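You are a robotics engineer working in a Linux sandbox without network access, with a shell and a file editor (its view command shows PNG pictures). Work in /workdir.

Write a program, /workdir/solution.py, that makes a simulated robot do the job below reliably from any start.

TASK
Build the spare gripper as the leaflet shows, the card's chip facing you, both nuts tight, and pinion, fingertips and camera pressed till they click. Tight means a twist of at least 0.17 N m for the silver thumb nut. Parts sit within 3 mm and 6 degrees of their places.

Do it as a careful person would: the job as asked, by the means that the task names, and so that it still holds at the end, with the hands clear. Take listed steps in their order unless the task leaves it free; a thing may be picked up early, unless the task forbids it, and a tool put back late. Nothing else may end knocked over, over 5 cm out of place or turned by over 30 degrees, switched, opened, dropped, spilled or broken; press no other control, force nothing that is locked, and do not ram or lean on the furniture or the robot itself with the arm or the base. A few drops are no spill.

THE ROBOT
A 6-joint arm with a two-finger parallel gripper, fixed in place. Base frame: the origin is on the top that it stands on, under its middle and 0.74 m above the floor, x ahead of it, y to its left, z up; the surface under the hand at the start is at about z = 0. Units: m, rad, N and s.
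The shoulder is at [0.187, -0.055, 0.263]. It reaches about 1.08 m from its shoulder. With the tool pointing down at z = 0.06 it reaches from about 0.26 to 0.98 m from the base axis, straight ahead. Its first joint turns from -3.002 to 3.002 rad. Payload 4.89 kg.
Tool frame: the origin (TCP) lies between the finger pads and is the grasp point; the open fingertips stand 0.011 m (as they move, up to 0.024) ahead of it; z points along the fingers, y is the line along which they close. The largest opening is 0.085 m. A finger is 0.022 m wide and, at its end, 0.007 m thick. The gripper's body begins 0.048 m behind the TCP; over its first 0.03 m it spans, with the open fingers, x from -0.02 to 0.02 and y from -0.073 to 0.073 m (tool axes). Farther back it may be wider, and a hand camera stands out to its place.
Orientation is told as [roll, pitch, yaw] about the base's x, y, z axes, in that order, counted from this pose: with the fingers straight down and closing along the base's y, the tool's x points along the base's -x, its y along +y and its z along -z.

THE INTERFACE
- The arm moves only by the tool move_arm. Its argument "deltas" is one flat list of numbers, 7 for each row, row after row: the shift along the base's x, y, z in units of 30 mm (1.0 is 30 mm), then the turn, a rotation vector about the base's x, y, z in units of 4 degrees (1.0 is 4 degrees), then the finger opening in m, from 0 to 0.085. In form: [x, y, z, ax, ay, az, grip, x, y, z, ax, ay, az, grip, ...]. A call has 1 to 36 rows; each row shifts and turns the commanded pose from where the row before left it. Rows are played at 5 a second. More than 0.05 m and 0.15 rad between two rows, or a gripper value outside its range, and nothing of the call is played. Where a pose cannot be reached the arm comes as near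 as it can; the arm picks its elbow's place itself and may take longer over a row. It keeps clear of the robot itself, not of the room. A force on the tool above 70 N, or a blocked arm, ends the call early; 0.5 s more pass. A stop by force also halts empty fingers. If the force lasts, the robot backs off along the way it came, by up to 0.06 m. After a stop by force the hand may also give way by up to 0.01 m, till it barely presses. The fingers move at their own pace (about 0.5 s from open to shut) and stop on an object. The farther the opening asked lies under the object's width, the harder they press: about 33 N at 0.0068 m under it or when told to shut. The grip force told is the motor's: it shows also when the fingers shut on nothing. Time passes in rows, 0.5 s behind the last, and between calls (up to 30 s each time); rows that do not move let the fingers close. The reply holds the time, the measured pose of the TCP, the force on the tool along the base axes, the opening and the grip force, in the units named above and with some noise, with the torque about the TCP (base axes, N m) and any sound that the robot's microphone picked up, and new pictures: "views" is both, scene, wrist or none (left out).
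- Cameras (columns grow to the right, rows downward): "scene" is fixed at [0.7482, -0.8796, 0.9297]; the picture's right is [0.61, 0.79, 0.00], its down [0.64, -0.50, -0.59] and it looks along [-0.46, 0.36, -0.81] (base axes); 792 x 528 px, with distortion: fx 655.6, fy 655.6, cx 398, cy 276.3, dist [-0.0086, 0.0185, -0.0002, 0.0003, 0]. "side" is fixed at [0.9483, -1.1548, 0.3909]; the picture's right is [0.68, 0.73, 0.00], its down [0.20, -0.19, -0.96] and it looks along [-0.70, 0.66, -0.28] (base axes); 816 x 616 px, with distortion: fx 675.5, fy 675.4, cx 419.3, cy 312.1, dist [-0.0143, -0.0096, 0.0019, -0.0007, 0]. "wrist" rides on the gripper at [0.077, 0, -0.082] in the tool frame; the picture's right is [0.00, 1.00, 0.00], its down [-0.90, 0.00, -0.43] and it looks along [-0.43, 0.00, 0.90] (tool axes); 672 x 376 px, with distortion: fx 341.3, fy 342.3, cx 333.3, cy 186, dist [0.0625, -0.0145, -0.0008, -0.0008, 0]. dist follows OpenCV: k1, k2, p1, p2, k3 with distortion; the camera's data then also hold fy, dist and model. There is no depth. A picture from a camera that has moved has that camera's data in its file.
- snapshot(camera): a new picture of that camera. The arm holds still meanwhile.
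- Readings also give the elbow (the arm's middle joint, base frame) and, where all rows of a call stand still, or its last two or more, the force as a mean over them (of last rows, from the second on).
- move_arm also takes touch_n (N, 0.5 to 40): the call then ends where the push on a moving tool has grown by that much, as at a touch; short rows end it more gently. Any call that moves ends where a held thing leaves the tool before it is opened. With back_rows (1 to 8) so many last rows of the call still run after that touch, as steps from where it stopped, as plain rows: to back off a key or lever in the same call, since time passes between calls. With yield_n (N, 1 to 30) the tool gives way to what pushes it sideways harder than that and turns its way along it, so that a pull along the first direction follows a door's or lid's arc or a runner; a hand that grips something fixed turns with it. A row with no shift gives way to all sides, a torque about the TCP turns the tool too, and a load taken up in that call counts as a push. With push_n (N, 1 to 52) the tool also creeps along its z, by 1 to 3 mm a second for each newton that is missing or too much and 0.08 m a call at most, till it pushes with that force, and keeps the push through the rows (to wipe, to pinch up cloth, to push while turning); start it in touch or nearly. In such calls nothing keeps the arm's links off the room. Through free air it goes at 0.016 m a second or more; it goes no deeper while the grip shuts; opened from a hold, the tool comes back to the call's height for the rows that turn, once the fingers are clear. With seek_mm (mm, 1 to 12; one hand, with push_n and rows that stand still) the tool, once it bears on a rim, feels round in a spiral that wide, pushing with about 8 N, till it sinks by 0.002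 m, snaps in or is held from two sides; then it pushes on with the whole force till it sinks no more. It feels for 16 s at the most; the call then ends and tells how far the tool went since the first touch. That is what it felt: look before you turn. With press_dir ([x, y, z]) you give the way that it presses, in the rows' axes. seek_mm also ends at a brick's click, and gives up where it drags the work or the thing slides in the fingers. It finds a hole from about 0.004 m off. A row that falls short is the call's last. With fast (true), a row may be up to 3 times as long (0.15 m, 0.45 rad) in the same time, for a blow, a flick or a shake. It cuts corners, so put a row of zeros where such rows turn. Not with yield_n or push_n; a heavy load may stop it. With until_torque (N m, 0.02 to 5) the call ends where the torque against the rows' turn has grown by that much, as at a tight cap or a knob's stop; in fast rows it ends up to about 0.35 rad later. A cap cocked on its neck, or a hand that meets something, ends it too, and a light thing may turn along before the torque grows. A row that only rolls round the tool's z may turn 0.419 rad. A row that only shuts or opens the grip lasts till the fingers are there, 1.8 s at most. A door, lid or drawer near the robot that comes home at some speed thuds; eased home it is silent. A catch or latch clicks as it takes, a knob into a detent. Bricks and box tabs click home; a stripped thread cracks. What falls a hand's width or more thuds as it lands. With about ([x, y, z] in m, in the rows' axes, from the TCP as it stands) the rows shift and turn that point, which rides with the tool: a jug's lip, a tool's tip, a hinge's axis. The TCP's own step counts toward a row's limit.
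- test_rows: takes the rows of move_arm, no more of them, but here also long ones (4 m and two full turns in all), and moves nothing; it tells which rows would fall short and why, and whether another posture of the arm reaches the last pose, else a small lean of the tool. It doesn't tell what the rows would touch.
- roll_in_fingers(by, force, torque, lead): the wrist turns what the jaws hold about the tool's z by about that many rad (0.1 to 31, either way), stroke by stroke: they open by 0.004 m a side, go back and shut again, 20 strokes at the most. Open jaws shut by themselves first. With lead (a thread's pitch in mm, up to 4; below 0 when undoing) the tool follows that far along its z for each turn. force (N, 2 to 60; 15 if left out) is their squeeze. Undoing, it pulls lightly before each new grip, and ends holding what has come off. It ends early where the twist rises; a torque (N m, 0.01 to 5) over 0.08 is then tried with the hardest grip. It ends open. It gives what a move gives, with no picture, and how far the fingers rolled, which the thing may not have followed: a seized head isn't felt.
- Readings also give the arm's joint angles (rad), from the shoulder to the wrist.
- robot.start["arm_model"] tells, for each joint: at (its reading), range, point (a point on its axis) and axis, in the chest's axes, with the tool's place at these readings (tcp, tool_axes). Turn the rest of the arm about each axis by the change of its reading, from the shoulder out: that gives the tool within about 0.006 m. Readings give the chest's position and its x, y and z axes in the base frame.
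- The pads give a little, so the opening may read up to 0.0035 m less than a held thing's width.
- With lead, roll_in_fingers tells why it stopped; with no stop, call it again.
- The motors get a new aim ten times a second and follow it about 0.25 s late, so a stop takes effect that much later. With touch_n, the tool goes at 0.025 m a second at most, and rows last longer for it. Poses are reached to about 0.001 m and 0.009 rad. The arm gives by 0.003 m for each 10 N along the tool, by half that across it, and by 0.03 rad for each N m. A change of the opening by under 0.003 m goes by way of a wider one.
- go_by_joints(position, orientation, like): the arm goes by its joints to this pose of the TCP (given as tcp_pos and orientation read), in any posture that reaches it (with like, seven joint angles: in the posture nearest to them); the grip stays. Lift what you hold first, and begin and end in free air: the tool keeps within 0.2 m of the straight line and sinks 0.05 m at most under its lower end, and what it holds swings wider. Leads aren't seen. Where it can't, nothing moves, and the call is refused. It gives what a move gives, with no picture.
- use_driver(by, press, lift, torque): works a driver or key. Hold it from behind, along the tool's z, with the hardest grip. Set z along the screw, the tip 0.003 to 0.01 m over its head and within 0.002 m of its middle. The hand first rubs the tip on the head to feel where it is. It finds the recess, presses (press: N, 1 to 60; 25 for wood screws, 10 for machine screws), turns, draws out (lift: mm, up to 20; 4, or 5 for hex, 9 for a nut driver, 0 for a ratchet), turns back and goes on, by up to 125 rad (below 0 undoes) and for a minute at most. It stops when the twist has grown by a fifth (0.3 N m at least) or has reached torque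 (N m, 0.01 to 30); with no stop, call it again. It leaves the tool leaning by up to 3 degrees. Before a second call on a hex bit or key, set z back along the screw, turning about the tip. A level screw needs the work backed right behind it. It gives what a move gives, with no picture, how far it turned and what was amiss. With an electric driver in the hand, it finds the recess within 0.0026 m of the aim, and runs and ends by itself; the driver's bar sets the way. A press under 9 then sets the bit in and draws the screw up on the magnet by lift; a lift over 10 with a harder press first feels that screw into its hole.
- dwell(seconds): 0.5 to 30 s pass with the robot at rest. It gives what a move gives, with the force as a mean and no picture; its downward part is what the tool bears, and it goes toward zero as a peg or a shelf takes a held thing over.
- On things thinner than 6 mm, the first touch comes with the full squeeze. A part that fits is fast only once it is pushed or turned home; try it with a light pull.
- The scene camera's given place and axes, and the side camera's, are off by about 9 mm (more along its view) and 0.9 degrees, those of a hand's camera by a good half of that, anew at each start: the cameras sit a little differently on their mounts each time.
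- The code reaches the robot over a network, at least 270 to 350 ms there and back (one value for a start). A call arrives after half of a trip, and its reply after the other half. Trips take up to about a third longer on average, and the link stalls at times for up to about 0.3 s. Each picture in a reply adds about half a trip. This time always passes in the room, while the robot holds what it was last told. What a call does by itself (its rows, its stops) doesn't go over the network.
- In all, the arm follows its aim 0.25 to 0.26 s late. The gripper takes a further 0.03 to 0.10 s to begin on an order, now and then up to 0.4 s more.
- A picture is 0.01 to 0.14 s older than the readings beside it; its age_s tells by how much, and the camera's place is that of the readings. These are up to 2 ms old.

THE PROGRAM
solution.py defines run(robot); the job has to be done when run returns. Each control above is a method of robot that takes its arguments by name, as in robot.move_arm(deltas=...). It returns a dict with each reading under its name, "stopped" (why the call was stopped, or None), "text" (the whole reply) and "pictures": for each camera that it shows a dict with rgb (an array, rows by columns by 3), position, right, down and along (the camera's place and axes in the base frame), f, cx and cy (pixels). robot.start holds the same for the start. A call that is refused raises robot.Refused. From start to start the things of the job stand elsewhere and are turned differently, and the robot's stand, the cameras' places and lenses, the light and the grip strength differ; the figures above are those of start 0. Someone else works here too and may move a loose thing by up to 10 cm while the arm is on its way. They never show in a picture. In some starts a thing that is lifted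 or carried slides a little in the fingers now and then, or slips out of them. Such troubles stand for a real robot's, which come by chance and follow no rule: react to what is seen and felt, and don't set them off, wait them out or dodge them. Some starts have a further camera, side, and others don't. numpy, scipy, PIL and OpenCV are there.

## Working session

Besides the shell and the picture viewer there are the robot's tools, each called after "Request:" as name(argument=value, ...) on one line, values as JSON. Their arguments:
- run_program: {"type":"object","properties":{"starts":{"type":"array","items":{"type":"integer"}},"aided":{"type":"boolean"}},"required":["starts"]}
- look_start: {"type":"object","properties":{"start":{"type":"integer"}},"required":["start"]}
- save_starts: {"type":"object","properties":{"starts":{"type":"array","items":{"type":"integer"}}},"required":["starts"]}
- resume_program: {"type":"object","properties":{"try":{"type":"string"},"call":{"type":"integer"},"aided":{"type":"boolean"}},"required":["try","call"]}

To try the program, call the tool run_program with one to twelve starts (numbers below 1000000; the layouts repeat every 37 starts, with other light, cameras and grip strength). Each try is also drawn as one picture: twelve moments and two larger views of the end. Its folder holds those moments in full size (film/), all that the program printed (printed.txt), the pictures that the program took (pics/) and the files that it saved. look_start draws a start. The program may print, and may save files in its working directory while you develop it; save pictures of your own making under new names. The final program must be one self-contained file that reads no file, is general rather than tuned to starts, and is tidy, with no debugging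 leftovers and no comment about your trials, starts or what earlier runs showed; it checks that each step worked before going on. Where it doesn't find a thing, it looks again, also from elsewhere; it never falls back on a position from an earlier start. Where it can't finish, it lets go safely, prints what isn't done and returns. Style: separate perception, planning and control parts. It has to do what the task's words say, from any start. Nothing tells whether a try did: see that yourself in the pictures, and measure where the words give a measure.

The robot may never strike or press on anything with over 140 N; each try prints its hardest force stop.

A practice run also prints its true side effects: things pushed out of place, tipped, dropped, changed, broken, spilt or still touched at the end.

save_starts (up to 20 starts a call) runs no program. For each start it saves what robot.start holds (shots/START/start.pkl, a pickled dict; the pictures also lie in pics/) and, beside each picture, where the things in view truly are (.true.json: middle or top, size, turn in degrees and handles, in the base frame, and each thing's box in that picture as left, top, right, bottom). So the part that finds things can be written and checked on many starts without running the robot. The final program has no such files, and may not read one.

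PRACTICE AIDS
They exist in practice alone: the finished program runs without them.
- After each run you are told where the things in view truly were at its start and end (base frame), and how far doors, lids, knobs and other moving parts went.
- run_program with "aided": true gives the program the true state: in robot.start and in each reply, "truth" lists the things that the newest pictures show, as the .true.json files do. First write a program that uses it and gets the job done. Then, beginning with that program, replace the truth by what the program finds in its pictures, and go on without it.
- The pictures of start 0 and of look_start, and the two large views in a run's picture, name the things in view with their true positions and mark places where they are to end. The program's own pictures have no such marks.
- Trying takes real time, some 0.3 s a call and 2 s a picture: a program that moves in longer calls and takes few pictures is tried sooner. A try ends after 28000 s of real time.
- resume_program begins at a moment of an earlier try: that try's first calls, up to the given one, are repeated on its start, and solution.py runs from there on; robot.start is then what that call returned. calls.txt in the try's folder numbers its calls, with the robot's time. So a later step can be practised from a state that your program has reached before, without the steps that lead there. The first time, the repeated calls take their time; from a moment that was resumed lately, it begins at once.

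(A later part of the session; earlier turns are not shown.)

```bash
cd /workdir && ls -la src dev && wc -l src/*.py && cat src/10_geometry.py src/20_shape.py
```

```text
dev:
total 104
drwxr-xr-x 2 agent agent 4096 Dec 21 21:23 .
drwxr-xr-x 9 agent agent 4096 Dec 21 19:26 ..
-rw-r--r-- 1 agent agent 1756 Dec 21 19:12 base.py
-rw-r--r-- 1 agent agent  673 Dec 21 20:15 build.py
-rw-r--r-- 1 agent agent 3888 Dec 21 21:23 devtail.py
-rw-r--r-- 1 agent agent  281 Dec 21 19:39 env.py
-rw-r--r-- 1 agent agent 3046 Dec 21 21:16 env2.py
-rw-r--r-- 1 agent agent  943 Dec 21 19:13 ex1.py
-rw-r--r-- 1 agent agent 2028 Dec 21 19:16 ex2.py
-rw-r--r-- 1 agent agent 2413 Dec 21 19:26 ex3.py
-rw-r--r-- 1 agent agent  634 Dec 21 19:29 ex4.py
-rw-r--r-- 1 agent agent  747 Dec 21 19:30 ex5.py
-rw-r--r-- 1 agent agent  392 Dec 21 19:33 ex6.py
-rw-r--r-- 1 agent agent  409 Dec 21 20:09 ex7.py
-rw-r--r-- 1 agent agent  842 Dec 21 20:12 ex8.py
-rw-r--r-- 1 agent agent 2054 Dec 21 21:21 ex_slip.py
-rw-r--r-- 1 agent agent 2055 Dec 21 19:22 fitdims.py
-rw-r--r-- 1 agent agent  685 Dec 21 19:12 geo.py
-rw-r--r-- 1 agent agent 1022 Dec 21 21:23 mock0.py
-rw-r--r-- 1 agent agent  678 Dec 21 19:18 mont.py
-rw-r--r-- 1 agent agent 6462 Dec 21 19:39 shape_dev.py
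-rw-r--r-- 1 agent agent  640 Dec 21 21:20 steps.py
-rw-r--r-- 1 agent agent  912 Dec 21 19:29 util.py
-rw-r--r-- 1 agent agent 4389 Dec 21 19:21 view0.py

src:
total 80
drwxr-xr-x 2 agent agent  4096 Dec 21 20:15 .
drwxr-xr-x 9 agent agent  4096 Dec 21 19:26 ..
-rw-r--r-- 1 agent agent  2480 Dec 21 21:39 10_geometry.py
-rw-r--r-- 1 agent agent  6745 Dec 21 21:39 20_shape.py
-rw-r--r-- 1 agent agent  7953 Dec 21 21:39 30_kit.py
-rw-r--r-- 1 agent agent 19423 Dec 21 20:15 40_perception.py
-rw-r--r-- 1 agent agent  9745 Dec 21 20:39 50_planning.py
-rw-r--r-- 1 agent agent  6204 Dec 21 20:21 60_arm.py
-rw-r--r-- 1 agent agent 11848 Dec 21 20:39 70_job.py
   95 src/10_geometry.py
  139 src/20_shape.py
  179 src/30_kit.py
  369 src/40_perception.py
  211 src/50_planning.py
  141 src/60_arm.py
  232 src/70_job.py
 1366 total
"""Builds the spare gripper as its leaflet shows.

The file has five parts: geometry, the shapes of the kit, perception, planning and control.
Lengths are in metres and angles in radians, except in the drawings of the shapes (millimetres).
A pose is a 4 x 4 matrix.
"""
import heapq
import itertools
from dataclasses import dataclass, field
from functools import cached_property, lru_cache

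import cv2
import numpy as np
from scipy.spatial import ConvexHull
from scipy.spatial.transform import Rotation

# ======================================================================================
# Geometry
# ======================================================================================

MM = 1e-3
DEG = np.pi / 180


def pose(position=(0, 0, 0), turn=(0, 0, 0)):
    """The pose with this position and this rotation vector."""
    result = np.eye(4)
    result[:3, :3] = Rotation.from_rotvec(turn).as_matrix()
    result[:3, 3] = position
    return result


def upright(x, y, z=0.0, yaw=0.0):
    return pose((x, y, z), (0, 0, yaw))


def inverse(frame):
    result = np.eye(4)
    result[:3, :3] = frame[:3, :3].T
    result[:3, 3] = -frame[:3, :3].T @ frame[:3, 3]
    return result


def apply(frame, points):
    return np.asarray(points, float) @ frame[:3, :3].T + frame[:3, 3]


def shifted(frame, shift):
    result = frame.copy()
    result[:3, 3] += shift
    return result


def raised(frame, height):
    return shifted(frame, (0, 0, height))


def turn_between(start, end):
    """The rotation vector, in the outer axes, that takes one pose's axes to another's."""
    return Rotation.from_matrix(end[:3, :3] @ start[:3, :3].T).as_rotvec()


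def yaw_of(frame):
    return float(np.arctan2(-frame[0, 1], frame[1, 1]))


def tilt_of(frame):
    return float(np.arccos(min(1.0, abs(frame[2, 2]))))


def slant_of(frame):
    """Like tilt_of, but upside down counts as half a turn."""
    return float(np.arccos(np.clip(frame[2, 2], -1, 1)))


def wrap(angle, period=2 * np.pi):
    return (angle + period / 2) % period - period / 2


def norm(vectors):
    return np.sqrt(np.einsum("...k,...k", vectors, vectors))


def unit(vectors):
    return vectors / np.maximum(norm(vectors)[..., None], 1e-12)


FINGERS_DOWN = pose(turn=(0, np.pi, 0))


def tool_pose(position, yaw=0.0, pitch=0.0):
    """Fingers down, closing along the base's y at yaw 0; pitch leans them about that line."""
    return upright(*position, yaw) @ pose(turn=(0, pitch, 0)) @ FINGERS_DOWN


# ======================================================================================
# Shapes: unions of convex solids, with the edges that a camera can see of them
# ======================================================================================

@dataclass
class Solid:
    corners: np.ndarray
    colour: str
    edges: list = field(default_factory=list)
    cylinder: tuple = None

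    def planes(self):
        return np.unique(np.round(ConvexHull(self.corners).equations, 7), axis=0)


def loft(lower, upper, colour):
    """The solid between two polygons whose corners correspond."""
    lower, upper = np.array(lower, float) * MM, np.array(upper, float) * MM
    edges = []
    for i in range(len(lower)):
        edges += [(lower[i - 1], lower[i]), (upper[i - 1], upper[i]), (lower[i], upper[i])]
    return Solid(np.vstack([lower, upper]), colour, edges)


def rectangle(x, y, length, width, z):
    return [(x + a * length / 2, y + b * width / 2, z) for a, b in ((-1, -1), (1, -1), (1, 1), (-1, 1))]


def box(x, y, length, width, bottom, top, colour):
    return loft(rectangle(x, y, length, width, bottom), rectangle(x, y, length, width, top), colour)


def circle(x, y, diameter, z, sides=16):
    angles = (np.arange(sides) + 0.5) * 2 * np.pi / sides
    return np.c_[x + diameter / 2 * np.cos(angles), y + diameter / 2 * np.sin(angles), np.full(sides, z)]


def cylinder(x, y, diameter, bottom, top, colour):
    corners = np.vstack([circle(x, y, diameter, bottom), circle(x, y, diameter, top)])
    return Solid(corners * MM, colour, cylinder=tuple(np.array([x, y, diameter / 2, bottom, top]) * MM))


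class Shape:
    """Solids, and outlines on their faces (the rims of holes), sampled for matching with pictures."""

    def __init__(self, solids, outlines=(), spacing=1.5):
        self.solids = solids
        self.spacing = spacing * MM
        self.corners = np.vstack([solid.corners for solid in solids])
        self.low, self.high = self.corners.min(0), self.corners.max(0)
        self.middle = (self.low + self.high) / 2
        self.radius = norm(self.corners - self.middle).max()
        self._stack_planes()
        self._sample_edges([np.array(outline, float) * MM for outline in outlines])

    def _stack_planes(self):
        planes = [solid.planes() for solid in self.solids]
        self.planes = np.zeros((len(planes), max(map(len, planes)), 4), np.float32)
        self.planes[:, :, 3] = -1
        for i, rows in enumerate(planes):
            self.planes[i, :len(rows)] = rows

    def _steps(self, length, least=1):
        count = max(least, int(length / self.spacing))
        return (np.arange(count) + 0.5) / count

    def _line(self, start, end):
        along = self._steps(norm(end - start))[:, None]
        return np.c_[start + along * (end - start), np.tile(unit(end - start), (len(along), 1))]

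    def _ring(self, x, y, radius, z):
        angles = self._steps(2 * np.pi * radius, 12) * 2 * np.pi
        cos, sin, zero = np.cos(angles), np.sin(angles), 0 * angles
        return np.c_[x + radius * cos, y + radius * sin, z + zero, -sin, cos, zero]

    def _sample_edges(self, outlines):
        samples = [self._line(outline[i - 1], outline[i]) for outline in outlines for i in range(len(outline))]
        flanks = []
        for solid in self.solids:
            for start, end in solid.edges:
                line = self._line(start, end)
                samples.append(line[self._is_crease(line[:, :3], line[:, 3:])])
            if solid.cylinder:
                x, y, radius, bottom, top = solid.cylinder
                samples += [self._ring(x, y, radius, z) for z in (bottom, top)]
                heights = bottom + self._steps(top - bottom) * (top - bottom)
                flanks += [(x, y, z, side * radius) for z in heights for side in (-1, 1)]
        self.edge_points, self.edge_tangents = np.hsplit(np.vstack(samples), 2)
        self.flanks = np.array(flanks).reshape(-1, 4)
        self.surface_points = np.vstack([self.corners, self.edge_points, self.flanks[::4, :3]])

    def steady_faces(self):
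        """The planes of its hull on which it lies without tipping."""
        volumes = [ConvexHull(solid.corners).volume for solid in self.solids]
        centre = np.average([solid.corners.mean(0) for solid in self.solids], axis=0, weights=volumes)
        planes = ConvexHull(self.corners).equations
        feet = centre - (planes[:, :3] @ centre + planes[:, 3])[:, None] * planes[:, :3]
        return planes[(feet @ planes[:, :3].T + planes[:, 3]).max(1) < 1e-6]

    def _heights(self, points):
        """The height of each point over each face of each solid."""
        normals = self.planes[:, :, :3].reshape(-1, 3)
        heights = points.astype(np.float32) @ normals.T
        return heights.reshape((len(points),) + self.planes.shape[:2]) + self.planes[:, :, 3]

    def distance(self, points):
        """How far, at least, each point lies outside the shape (below zero: inside)."""
        return self._heights(points).max(2).min(1)

    def _is_crease(self, points, tangents):
        """False where an edge is buried or runs flush between two solids."""
        first = unit(np.cross(tangents, (0.31, 0.52, 0.8)))
        second = np.cross(tangents, first)
        angles = (np.arange(36) * np.pi / 18)[:, None, None]
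        probes = points + 0.2 * MM * (np.cos(angles) * first + np.sin(angles) * second)
        inside = (self.distance(probes.reshape(-1, 3)) < 0).reshape(36, -1).sum(0)
        return (abs(inside - 18) > 1) & (inside < 35)

    def hides(self, points, eye, margin=-0.15 * MM):
        """Which of the points the shape, grown by the margin, hides from the eye (all in its frame)."""
        start = self._heights(points) - np.float32(margin)
        rate = self._heights(eye[None]) - np.float32(margin) - start
        crossing = -start / np.where(abs(rate) < 1e-9, np.float32(1e-9), rate)
        enter = np.where(rate <= -1e-9, crossing, 0).max(2)
        leave = np.where(rate > -1e-9, crossing, 1).min(2)
        return (np.maximum(enter, 0) < np.minimum(leave, 1)).any(1)

    def edges(self, eye):
        """Points and tangents of all edges, with the cylinders' flanks as the eye sees them."""
        centres, radii = self.flanks[:, :3], self.flanks[:, 3:]
        toward = (eye - centres) * (1, 1, 0)
        reach = np.maximum(norm(toward)[:, None], abs(radii) + 1e-6)
        toward = toward / reach
        across = np.cross((0, 0, 1), toward)
        flanks = centres + radii ** 2 / reach * toward + radii * np.sqrt(1 - (radii / reach) ** 2) * across
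        upward = np.tile((0.0, 0.0, 1.0), (len(flanks), 1))
        return np.vstack([self.edge_points, flanks]), np.vstack([self.edge_tangents, upward])
```

```bash
cd /workdir && cat src/30_kit.py src/40_perception.py
```

```text
# ======================================================================================
# The kit: each thing stands on z = 0 of its own frame, as it does on the bench
# ======================================================================================

@dataclass(eq=False)
class Kind:
    name: str
    shape: Shape
    colour: str
    period: float  # the turn about its z after which it is the same again; 0 for a round thing
    reversible: bool = False  # the same when upside down
    stands: bool = True  # steady when set upright on the bench

    @cached_property
    def rests(self):
        """The ways in which it can lie on a level plane through the origin; the first is upright."""
        downs = [(0, 0, -1), (1, 0, 0)]
        downs += [(0, 1, 0)] if self.period > 0 else []
        downs += [(-1, 0, 0), (0, -1, 0)] if self.period > np.pi else []
        downs += [] if self.reversible else [(0, 0, 1)]
        faces = self.shape.steady_faces()
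        found = [np.eye(4)]
        for down in downs[1:]:
            face = faces[np.argmax(faces[:, :3] @ down)]
            if face[:3] @ down > 0.8:
                turn = Rotation.align_vectors([(0, 0, -1)], [face[:3]])[0]
                found.append(pose((0, 0, -face[3]), turn.as_rotvec()))
        return found


@dataclass(eq=False)
class Thing:
    kind: Kind
    frame: np.ndarray

    @property
    def middle(self):
        return apply(self.frame, self.kind.shape.middle)

    @property
    def corners(self):
        return apply(self.frame, self.kind.shape.corners)

    def at(self, frame):
        return Thing(self.kind, frame)

    def distance(self, points):
        return self.kind.shape.distance(apply(inverse(self.frame), points))

    def apart_from(self, things):
        """The things, without this one or another estimate of it."""
        return [other for other in things if other.kind is not self.kind or norm(other.middle - self.middle) > 7 * MM]


def draw_housing():
    """x points to the front, y along the racks."""
    solids = [box(0, 0, 97.1, 138.4, 0, 7.3, "silver"), box(3, 0, 130, 47.8, 26.6, 33.2, "dark"),
              cylinder(0, 0, 33, 33.2, 43.3, "dark"), box(56.2, 0, 18.4, 30.5, 33.2, 51.5, "dark"),
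              box(-54, 0, 10, 44.9, 33.2, 48.45, "dark")]
    for side in (-1, 1):
        solids += [box(0, side * 59.05, 55.6, 73.5, 26.1, 61.5, "dark"),
                   box(side * 30.9, side * 35, 21.8, 21.6, 46.3, 61.5, "dark"),
                   box(0, side * 44, 24.7, 7.2, 61.5, 65.3, "dark"),
                   cylinder(0, side * 30, 5.5, 61.5, 92.75, "silver"),
                   cylinder(0, side * 87, 4.6, 61.5, 72, "silver"),
                   cylinder(side * 32, side * 35, 4.6, 61.5, 72, "silver")]
        for end in (-1, 1):
            solids += [cylinder(end * 40.3, side * 59.9, 9.3, 7.3, 11.9, "silver"),
                       box(end * 25.9, side * 64.05, 3.8, 27.5, 61.5, 65.4, "dark")]
    mouths = [circle(0, 0, 26.1, 43.3, 32), rectangle(56.2, 0, 9.5, 20.75, 51.5), rectangle(-54, 0, 2.5, 36.9, 48.45)]
    return Shape(solids, mouths, spacing=2.5)


def draw_sleeve(diameter, height, bore, colour):
    return Shape([cylinder(0, 0, diameter, 0, height, colour)], [circle(0, 0, bore, z) for z in (0, height)], 1.0)


def draw_motor():
    return Shape([cylinder(0, 0, 24.6, 0, 15.5, "silver"), cylinder(0, 0, 24.6, 15.5, 27.5, "brass"),
                  cylinder(0, 0, 3.8, 27.5, 36.3, "silver")])


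def draw_rack():
    return Shape([box(-57, -0.2, 19.85, 34.4, 0, 14.6, "white"), box(9.9, -12.6, 113.9, 9.65, 0, 9.6, "white"),
                  box(-56.9, 5.5, 11.6, 11.3, 14.6, 30.6, "white")])


def draw_cover():
    holes = [circle(x, 0, 7.2, z) for x in (-30, 30) for z in (0, 7.7)]
    return Shape([box(0, 0, 91.7, 55.7, 0, 7.7, "teal")], holes, spacing=2.0)


def draw_nut():
    return Shape([cylinder(0, 0, 13.6, 0, 6.6, "silver"), cylinder(0, 0, 23.9, 6.6, 16.8, "silver")],
                 [circle(0, 0, 9.65, 16.8), circle(0, 0, 7.2, 0)], spacing=1.2)


def draw_bracket():
    return Shape([box(0, 0, 19.7, 7.8, 0, 59.2, "silver"), box(0, 0, 27.5, 17, 59.2, 63.4, "silver"),
                  box(0, 0, 15.4, 7.8, 63.4, 72.6, "silver")])


def draw_card():
    """The chip is on the side of -y."""
    return Shape([box(0, 0, 35.8, 1.6, 0, 45.7, "green"), box(0, -1.5, 14, 1.4, 16.4, 30.2, "dark")])


def draw_finger():
    """It leans toward +x."""
    profile = [(-15, 17), (5, 17), (14.85, 46.2), (14.85, 59.35), (-1.1, 59.35)]
    arm = loft(*([(x, y, z) for x, z in profile] for y in (-9.75, 9.75)), "orange")
    return Shape([box(-5, 0, 19.9, 19.5, 0, 17, "orange"), arm, box(6.95, 0, 7.6, 13.4, 59.35, 72.6, "orange")],
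                 [rectangle(-5, 0, 12.6, 12.6, 0)])


def draw_fingertip():
    return Shape([box(0, 0, 15.7, 21.9, 0, 23.15, "dark")], [rectangle(0, 0, 8.6, 14.6, 0)], spacing=1.2)


def draw_camera():
    lenses = [circle(x, 0, 12.2, 28.3) for x in (-10, 10)]
    return Shape([box(0, 0, 32.3, 23.4, 0, 9.5, "dark"), box(0, 0, 39.5, 23.4, 9.5, 28.1, "dark")],
                 lenses + [rectangle(0, 0, 16.6, 8.6, 0)])


def draw_holder():
    return Shape([box(0, 0, 140, 50, 0, 7.7, "wood"), box(-35, 0, 48.5, 12.1, 7.7, 23.5, "wood"),
                  box(40, 0, 32, 20, 7.7, 23.5, "wood")], spacing=2.0)


def draw_leaflet():
    """It leans back from its lower edge, toward -x."""
    profile = [(0, 0), (-160, 250), (-162, 248.7), (-2.4, 0)]
    return Shape([loft(*([(x, y, z) for x, z in profile] for y in (-210, 210)), "white")], spacing=8.0)


def draw_palm():
    """The robot's own palm, camera and wrist flange, in the tool's frame."""
    return Shape([box(0, 0, 40, 60, -72, -62, "dark"), box(0, 0, 75, 85, -150, -72, "dark"),
                  box(62, 0, 66, 34, -130, -72, "dark"), box(-50, 0, 30, 40, -140, -95, "dark")], spacing=6.0)


@lru_cache(maxsize=None)
def jaws_at(opening_mm):
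    """The robot's own fingers and their links, in the tool's frame."""
    pad, tip = opening_mm / 2, fingertip_lead(opening_mm * MM) / MM
    links = [((22, pad, pad + 7.5, tip), (22, pad, pad + 7.5, tip - 38)),
             ((15, pad + 6, pad + 13, tip - 4), (27, pad + 2, pad + 32, tip - 48)),
             ((39, pad + 1, pad + 14, tip - 39), (39, 6, 20, -78)),
             ((27, pad + 18, pad + 32, tip - 48), (27, 50, 69, -62 - 0.3 * opening_mm))]
    solids = [loft(*(rectangle(0, side * (inner + outer) / 2, width, outer - inner, z)
                     for width, inner, outer, z in ends), "dark") for ends in links for side in (-1, 1)]
    return Kind("jaws", Shape(solids, spacing=3.0), "dark", np.pi)


def fingertip_lead(opening):
    """How far the fingertips stand ahead of the TCP: each finger swings on a link."""
    return float(np.sqrt(0.0575 ** 2 - (opening / 2 - 0.0057) ** 2) - 0.033)


PALM = Kind("palm", draw_palm(), "dark", 2 * np.pi)
LEAFLET = Kind("leaflet", draw_leaflet(), "white", 2 * np.pi)
HOUSING = Kind("housing", draw_housing(), "dark", 2 * np.pi)
HOLDER = Kind("holder", draw_holder(), "wood", 2 * np.pi)
MOTOR = Kind("motor", draw_motor(), "brass", 0)
PINION = Kind("pinion", draw_sleeve(23.5, 8.9, 4.35, "brass"), "brass", 0, reversible=True)
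SPACER = Kind("spacer", draw_sleeve(13.7, 11.4, 6.75, "blue"), "blue", 0, reversible=True)
ROLLER = Kind("roller", draw_sleeve(15.6, 8.3, 6.07, "silver"), "silver", 0, reversible=True)
STOP = Kind("end stop", draw_sleeve(13.85, 13.2, 5.75, "red"), "red", 0, reversible=True)
RACK = Kind("rack", draw_rack(), "white", 2 * np.pi)
COVER = Kind("cover", draw_cover(), "teal", np.pi, reversible=True)
NUT = Kind("thumb nut", draw_nut(), "silver", 0)
BRACKET = Kind("bracket", draw_bracket(), "silver", np.pi, stands=False)
CARD = Kind("card", draw_card(), "green", 2 * np.pi, stands=False)
FINGER = Kind("finger", draw_finger(), "orange", 2 * np.pi)
TIP = Kind("fingertip", draw_fingertip(), "dark", np.pi)
CAMERA = Kind("camera", draw_camera(), "dark", np.pi)


# ======================================================================================
# Perception: things are found by their colours and edges, then fitted to the edges
# ======================================================================================

# The logarithms of red over green and of blue over green, counted from the bench's colour.
HUES = {"red": (1.16, -0.11), "orange": (0.75, -1.0), "brass": (0.3, -1.1), "wood": (0.3, -0.6),
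        "green": (-0.27, -0.5), "teal": (-0.96, -0.03), "blue": (-0.38, 0.65)}
DIRECTIONS = 8
FIXED = 1e-7
ON_A_SURFACE = (0.02, 0.02, FIXED, FIXED, FIXED, 0.3)  # how far a fit may shift and turn a thing


class View:
    """A picture, its camera, and what rides in front of that camera."""

    def __init__(self, picture, riders=(), correction=np.eye(4)):
        self.told = np.eye(4)
        axes = np.array([picture["right"], picture["down"], picture["along"]], float).T
        self.told[:3, :3] = Rotation.from_matrix(axes).as_matrix()
        self.told[:3, 3] = picture["position"]
        self.camera = self.told @ correction
        self.focal = np.array([picture["f"], picture.get("fy", picture["f"])], float)
        self.centre = np.array([picture["cx"], picture["cy"]], float)
        self.distortion = np.array(picture.get("dist", np.zeros(5)), float)
        self.image = cv2.GaussianBlur(np.asarray(picture["rgb"], np.float32), (0, 0), 0.6)
        self.size = np.array(self.image.shape[1::-1])
        self.riders = list(riders)
        self.coloured = lru_cache(maxsize=None)(self._coloured)

    @property
    def eye(self):
        return self.camera[:3, 3]

    def pixels_of(self, points, camera=None):
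        local = apply(inverse(self.camera if camera is None else camera), points)
        depth = np.maximum(local[..., 2], 1e-3)
        x, y = local[..., 0] / depth, local[..., 1] / depth
        k1, k2, p1, p2, k3 = self.distortion
        square = np.minimum(x * x + y * y, 2.0)
        radial = 1 + square * (k1 + square * (k2 + square * k3))
        bent = [x * radial + 2 * p1 * x * y + p2 * (square + 2 * x * x),
                y * radial + 2 * p2 * x * y + p1 * (square + 2 * y * y)]
        return np.stack(bent, -1) * self.focal + self.centre

    def points_at(self, pixels, height):
        """Where the pixels' rays meet a level plane."""
        matrix = np.array([[self.focal[0], 0, self.centre[0]], [0, self.focal[1], self.centre[1]], [0, 0, 1]])
        flat = cv2.undistortPoints(np.array(pixels, float).reshape(-1, 1, 2), matrix, self.distortion)[:, 0]
        rays = np.c_[flat, np.ones(len(flat))] @ self.camera[:3, :3].T
        return self.eye + rays * ((height - self.eye[2]) / np.minimum(rays[:, 2], -0.05))[:, None]

    def holds(self, pixels, border=4):
        return ((pixels > border) & (pixels < self.size - 1 - border)).all(-1)

    def read(self, chart, pixels):
        spots = np.clip(np.rint(pixels).astype(int), 0, self.size - 1)
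        return chart[spots[..., 1], spots[..., 0]]

    def scale_at(self, point):
        """Pixels for each metre."""
        return self.focal[0] / max((point - self.eye) @ self.camera[:3, 2], 0.05)

    def silhouette(self, things, colour=None):
        mask = np.zeros(self.image.shape[:2], np.uint8)
        for thing in things:
            for solid in thing.kind.shape.solids:
                corners = apply(thing.frame, solid.corners)
                corners = corners[(corners - self.eye) @ self.camera[:3, 2] > 0.02]
                if len(corners) > 2 and colour in (None, solid.colour):
                    outline = cv2.convexHull(np.rint(self.pixels_of(corners)).astype(np.int32))
                    cv2.fillConvexPoly(mask, outline, 1)
        return mask > 0

    @cached_property
    def gradients(self):
        return np.stack([cv2.Sobel(self.image, -1, *order, scale=1 / 8) for order in ((1, 0), (0, 1))], -1)

    @cached_property
    def steepness(self):
        return np.sqrt((self.gradients ** 2).sum((2, 3)) / 3)

    @cached_property
    def grain(self):
        return max(0.7, float(np.percentile(self.steepness, 30)))

    @cached_property
    def edge_charts(self):
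        """For each direction, how much of an edge across that direction lies at or beside each pixel."""
        rise = self.steepness - 0.8 * cv2.GaussianBlur(self.steepness, (0, 0), 2.0) - self.grain
        strength = np.maximum(rise, 0) / (abs(rise) + self.grain)
        charts = []
        for angle in np.arange(DIRECTIONS) * np.pi / DIRECTIONS:
            across = self.gradients @ np.float32([np.cos(angle), np.sin(angle)])
            share = (across ** 2).mean(2) / (self.steepness ** 2 + 1e-6)
            charts.append(cv2.dilate(strength * share ** 4, np.ones((3, 3), np.uint8)))
        return np.stack(charts)

    @cached_property
    def smooth(self):
        return cv2.blur(self.steepness, (7, 7)) < 2.5 * self.grain

    @cached_property
    def tints(self):
        """For each pixel: red over green, blue over green and brightness, counted from the bench's."""
        plain = self.image[self.smooth]
        bench = np.median(plain[plain[:, 1] > 0.6 * np.percentile(plain[:, 1], 80)], axis=0)
        ratio = np.log((self.image + 3) / (bench + 3))
        return np.stack([ratio[..., 0] - ratio[..., 1], ratio[..., 2] - ratio[..., 1], ratio.mean(2)], -1)

    def _coloured(self, colour):
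        hue, brightness = self.tints[..., :2], self.tints[..., 2]
        if colour in HUES:
            a, b = np.array(HUES[colour]) / np.dot(HUES[colour], HUES[colour])
            along = hue @ (a, b)
            return (along > 0.45) & (abs(hue @ (-b, a)) < 0.35 * along)
        grey = norm(hue) < 0.3
        return grey & {"dark": brightness < -0.4, "silver": brightness > -1.3, "white": brightness > 0.0}[colour]

    @cached_property
    def bench(self):
        """The pixels within the outline of the bench's top."""
        plain = self.smooth & (norm(self.tints[..., :2]) < 0.07) & (abs(self.tints[..., 2]) < 0.45)
        plain = cv2.morphologyEx(plain.astype(np.uint8), cv2.MORPH_OPEN, np.ones((9, 9), np.uint8))
        mask = np.zeros_like(plain)
        if plain.any():
            cv2.fillConvexPoly(mask, cv2.convexHull(cv2.findNonZero(plain)), 1)
        return mask > 0


def grown(mask, pixels):
    size = 2 * int(pixels) + 1
    return cv2.dilate(mask.astype(np.uint8), np.ones((size, size), np.uint8)) > 0


def visible_edges(view, thing, others=()):
    """The thing's edges that the view should show: points in its frame, their pixels, and normals there."""
    shape = thing.kind.shape
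    eye = apply(inverse(thing.frame), view.eye)
    points, tangents = shape.edges(eye)
    placed = apply(thing.frame, points)
    pixels = view.pixels_of(placed)
    along = view.pixels_of(apply(thing.frame, points + tangents * MM)) - pixels
    seen = view.holds(pixels) & (norm(along) > 0.25 * MM * view.scale_at(thing.middle))
    seen[seen] = ~shape.hides(points[seen], eye)
    sight = unit(thing.middle - view.eye)
    for other in list(others) + view.riders if seen.any() else ():
        toward = other.middle - view.eye
        if other is not thing and norm(toward - toward @ sight * sight) < other.kind.shape.radius + shape.radius:
            local = inverse(other.frame)
            margin = 1.0 * MM if other in view.riders else -0.15 * MM
            seen[seen] = ~other.kind.shape.hides(apply(local, placed[seen]), apply(local, view.eye), margin)
    return points[seen], pixels[seen], unit(along[seen] @ ((0, 1), (-1, 0)))


def nearest_edges(view, pixels, normals, reach):
    """How far along each normal the picture has its nearest clear edge, and how much that edge counts."""
    steps = np.arange(-reach - 1, reach + 1.01, 0.5)
    profiles = 0
    for aside in (-1, 0, 1):
        line = (pixels + aside * normals @ ((0, 1), (-1, 0)))[:, None] + steps[:, None] * normals[:, None]
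        profiles = profiles + cv2.remap(view.image, line.astype(np.float32), None, cv2.INTER_CUBIC,
                                        borderMode=cv2.BORDER_REPLICATE) / 3
    slopes = norm(profiles[:, 2:] - profiles[:, :-2]) / np.sqrt(3)
    before, here, after, steps = slopes[:, :-2], slopes[:, 1:-1], slopes[:, 2:], steps[2:-2]
    peaks = (here >= before) & (here > after) & (here > max(2.0, 1.5 * view.grain))
    merits = peaks * np.sqrt(here) * np.exp(-0.5 * (steps / (0.6 * reach)) ** 2)
    best = np.arange(len(pixels)), merits.argmax(1)
    bend = np.minimum(before[best] - 2 * here[best] + after[best], -1e-6)
    offsets = steps[best[1]] + 0.5 * np.clip(0.5 * (before[best] - after[best]) / bend, -0.5, 0.5)
    return offsets, peaks[best] * here[best] / (here[best] + 5)


def common_shift(view, pixels, normals, reach):
    """Like nearest_edges, for edges that may all be far off by the same shift."""
    steps = np.arange(-reach, reach + 1)
    shifts = np.stack(np.meshgrid(steps, steps), -1).reshape(-1, 2)
    few = slice(None, None, 1 + len(pixels) // 250)
    spots = np.clip(np.rint(pixels[few]).astype(int) + shifts[:, None], 0, view.size - 1)
    marks = view.edge_charts[direction_of(normals[few]), spots[..., 1], spots[..., 0]].mean(1)
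    best = shifts[np.argmax(marks * (1 - 0.15 * norm(shifts) / reach))]
    return normals @ best, np.ones(len(pixels))


def edge_equations(view, thing, others, pivot, reach):
    """How far the thing's edges lie from the picture's, and how that goes with its pose and the camera's."""
    points, pixels, normals = visible_edges(view, thing, others)
    if len(points) < 8:
        return np.zeros((0, 12)), np.zeros(0), np.zeros(0)
    offsets, weights = (nearest_edges if reach < 10 else common_shift)(view, pixels, normals, reach)
    placed = apply(thing.frame, points)
    changes = [pose(change[:3], change[3:]) for change in np.eye(6) * 1e-5]
    moved = [view.pixels_of(apply(pivot @ change @ inverse(pivot), placed)) for change in changes]
    moved += [view.pixels_of(placed, view.camera @ change) for change in changes]
    return ((np.array(moved) - pixels) * normals).sum(2).T / 1e-5, offsets, weights


def fit(thing, views, others=(), freedom=ON_A_SURFACE, pivot=None, reaches=(4, 3, 2, 1.5), camera_freedom=None):
    """The thing moved onto the views' edges, as far as it is free to shift and turn along the pivot's axes.

    With camera_freedom, the place of the views' camera on its mount is corrected as well.
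    """
    stiffness = (0.4 / np.r_[freedom, camera_freedom or (FIXED,) * 6]) ** 2
    pivot = pose(thing.middle) if pivot is None else pivot
    others = [other for other in others if other is not thing]
    total = np.zeros(12)
    for reach in reaches:
        equations = [edge_equations(view, thing, others, pivot, reach) for view in views]
        slopes, offsets, weights = map(np.concatenate, zip(*equations))
        step = np.zeros(12)
        for spread in reach * np.array([1, 0.5, 0.3, 0.2, 0.2, 0.2]):
            trust = weights ** 2 / (1 + ((offsets - slopes @ step) / spread) ** 2)
            step = np.linalg.solve(slopes.T @ (slopes * trust[:, None]) + np.diag(stiffness),
                                   slopes.T @ (trust * offsets) - stiffness * total)
        total += step
        moved = pivot @ pose(step[:3], step[3:6])
        thing, pivot = Thing(thing.kind, moved @ inverse(pivot) @ thing.frame), moved
        for view in views if camera_freedom else ():
            view.camera = view.camera @ pose(step[6:9], step[9:])
    return thing


def support(thing, views, others=()):
    """From 0 to 1: how well the views bear out the thing's edges and colour. None if they don't show it."""
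    marks, counts = [], []
    for view in views:
        points, pixels, normals = visible_edges(view, thing, others)
        if len(points) >= min(60, 0.2 * len(thing.kind.shape.edge_points)):
            scale = view.scale_at(thing.middle)
            offsets, weights = nearest_edges(view, pixels, normals, 3.0)
            near = np.exp(-0.5 * (offsets / max(0.8, 0.45 * MM * scale)) ** 2)
            spots = np.rint(pixels).astype(int)
            aligned = view.edge_charts[direction_of(normals), spots[:, 1], spots[:, 0]] > 0.1
            cover = [other for other in list(others) + view.riders
                     if other is not thing and norm(other.middle - view.eye) < norm(thing.middle - view.eye)]
            face = view.silhouette([thing], thing.kind.colour) & ~view.silhouette(cover)
            share = view.coloured(thing.kind.colour)[face].mean() if face.any() else 1.0
            marks.append(np.mean(near * aligned * (weights > 0)) * min(1.0, share / 0.5))
            counts.append(len(points))
    return float(np.average(marks, weights=counts)) if marks else None


def direction_of(vectors):
    """The number of the edge chart for edges across these directions in a picture."""
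    return np.rint(np.arctan2(vectors[..., 1], vectors[..., 0]) * DIRECTIONS / np.pi).astype(int) % DIRECTIONS


@lru_cache(maxsize=None)
def sketch(shape, toward):
    """A few of the edges that are seen from a rough direction: their points, and points a step along them."""
    eye = shape.middle + 0.3 * unit(np.array(toward, float))
    points, tangents = shape.edges(eye)
    order = np.random.default_rng(0).permutation(len(points))[:300]
    order = order[norm(np.cross(tangents[order], unit(eye - points[order]))) > 0.3]
    order = order[~shape.hides(points[order], eye)][:80]
    return np.stack([points[order], points[order] + tangents[order] * MM])


def suggestions(view, kind, height, free, count):
    """Upright poses on a level plane, at free pixels, where the view has the kind's colour and edges."""
    shape = kind.shape
    main = max((solid for solid in shape.solids if solid.colour == kind.colour),
               key=lambda solid: np.ptp(solid.corners[:, :2], axis=0).prod())
    anchor = main.corners.mean(0)
    scale = view.scale_at(view.points_at(view.centre, height)[0])
    seeds = free & grown(view.coloured(kind.colour), 3 * MM * scale)
    if kind.colour in ("silver", "white"):
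        seeds &= grown(view.steepness > 5 * view.grain, 7 * MM * scale)
    seeds = np.argwhere(seeds[::2, ::2])[:, ::-1] * 2
    turn = min(12 * DEG, 3.0 / (scale * norm(shape.corners[:, :2] - anchor[:2]).max()))
    yaws = np.linspace(0, kind.period, int(kind.period / turn) + 1, endpoint=False)
    turned = [upright(0, 0, 0, yaw) @ pose(-anchor) for yaw in yaws]
    border = 150
    charts = np.pad(view.edge_charts * grown(view.bench, 15), ((0, 0), (border, border), (border, border)))
    strides = np.array([1, charts.shape[2]])
    tiles = (seeds // 56) @ (1, 1000)
    found = []
    for tile in np.unique(tiles):
        spots = seeds[tiles == tile]
        middle = spots.mean(0)
        place = view.points_at(middle, height + anchor[2])[0]
        for yaw, frame in zip(yaws, turned):
            toward = np.rint(5 * unit(view.eye - place) @ frame[:3, :3]).astype(int)
            pixels, further = view.pixels_of(apply(frame, sketch(shape, tuple(toward))) + place)
            offsets = np.clip(np.rint(pixels - middle).astype(int), -border, border) @ strides
            offsets += direction_of((further - pixels) @ ((0, 1), (-1, 0))) * charts[0].size
            marks = charts.take(((spots + border) @ strides)[:, None] + offsets).mean(1)
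            found += [(marks[i], spots[i], yaw) for i in np.argsort(-marks)[:3 if kind.period else 60]]
    chosen = []
    for mark, spot, yaw in sorted(found, key=lambda entry: -entry[0]):
        if mark < 0.1 or len(chosen) == count:
            break
        if all(norm(spot - other) > 8 * MM * scale or abs(wrap(yaw - other_yaw, kind.period or 1)) > 0.5
               for other, other_yaw in chosen):
            chosen.append((spot, yaw))
    return [Thing(kind, upright(*view.points_at(spot, height + anchor[2])[0], yaw) @ pose(-anchor))
            for spot, yaw in chosen]


def find_leaflet(views, housing):
    """The leaflet, from the line along which a large pale sheet meets the bench. None if there is none."""
    rim = []
    for view in views:
        pale = (view.coloured("white") & (view.tints[..., 2] > 0.15)).astype(np.uint8)
        outlines = cv2.findContours(pale, cv2.RETR_EXTERNAL, cv2.CHAIN_APPROX_NONE)[0]
        for outline in outlines:
            pixels = outline[:, 0][view.holds(outline[:, 0])]
            if cv2.contourArea(cv2.convexHull(outline)) > 8000 and len(pixels):
                rim.append(view.points_at(pixels[::2], 0.0)[:, :2])
    if not rim:
        return None
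    rim = np.vstack(rim) - housing.frame[:2, 3]
    best = (0, None)
    for yaw in yaw_of(housing.frame) + np.arange(-60, 60, 0.5) * DEG:
        ahead, along = (rim @ upright(0, 0, 0, yaw)[:2, :2]).T
        counts, bounds = np.histogram(ahead, np.arange(-0.6, -0.05, 2 * MM))
        counts = counts[1:] + counts[:-1]
        front = np.flatnonzero(counts > 0.6 * counts.max())[-1:]
        if len(front) and counts[front[0]] > best[0]:
            edge = bounds[front[0] + 1]
            ends = np.percentile(along[abs(ahead - edge) < 2 * MM], (1, 99))
            best = (counts[front[0]], upright(*housing.frame[:3, 3], yaw) @ pose((edge, ends.mean(), 0)))
    return fit(Thing(LEAFLET, best[1]), views, reaches=(6, 4, 3)) if best[0] > 60 else None


def overlap(first, second):
    """Whether two things would take up the same room."""
    if norm(first.middle - second.middle) > first.kind.shape.radius + second.kind.shape.radius:
        return False
    for one, other in ((first, second), (second, first)):
        shape = one.kind.shape
        probes = np.vstack([shape.edge_points] + [solid.corners.mean(0) for solid in shape.solids])
        if other.distance(apply(one.frame, probes)).min() < -2 * MM:
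            return True
    return False


def detect(kind, count, views, known, height=0.0, least=0.5):
    """Up to so many things of a kind, standing on the bench clear of the known ones, the surest first."""
    rated = []
    for view in views:
        free = view.bench & ~view.silhouette(list(known) + view.riders)
        for guess in suggestions(view, kind, height, free, 2 * count + 2):
            if any(norm(guess.middle - thing.middle) < 3 * MM and norm(turn_between(guess.frame, thing.frame)) < 0.2
                   for _, thing in rated):
                continue
            thing = fit(guess, [view], known, reaches=(4, 2))
            if (support(thing, [view], known) or 0.0) > 0.7 * least:
                thing = fit(thing, views, known, reaches=(3, 2, 1.5))
                rated.append((support(thing, views, known) or 0.0, thing))
    found = []
    for mark, thing in sorted(rated, key=lambda entry: -entry[0]):
        if mark > least and len(found) < count and not any(overlap(thing, other) for other in found + list(known)):
            found.append(thing)
    return found


def detect_in_holder(holder, views, known):
    """The card and the bracket, where they stand in the holder."""
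    found = []
    for kind, place in ((CARD, -35 * MM), (BRACKET, 40 * MM)):
        guesses = [Thing(kind, holder.frame @ upright(place, 0, 8 * MM, yaw))
                   for yaw in np.arange(0, kind.period - 0.1, np.pi)]
        fitted = [fit(guess, views, known) for guess in guesses]
        best = max(fitted, key=lambda thing: support(thing, views, known) or 0.0)
        if (support(best, views, known) or 0.0) > 0.4:
            found.append(best)
    return found
```

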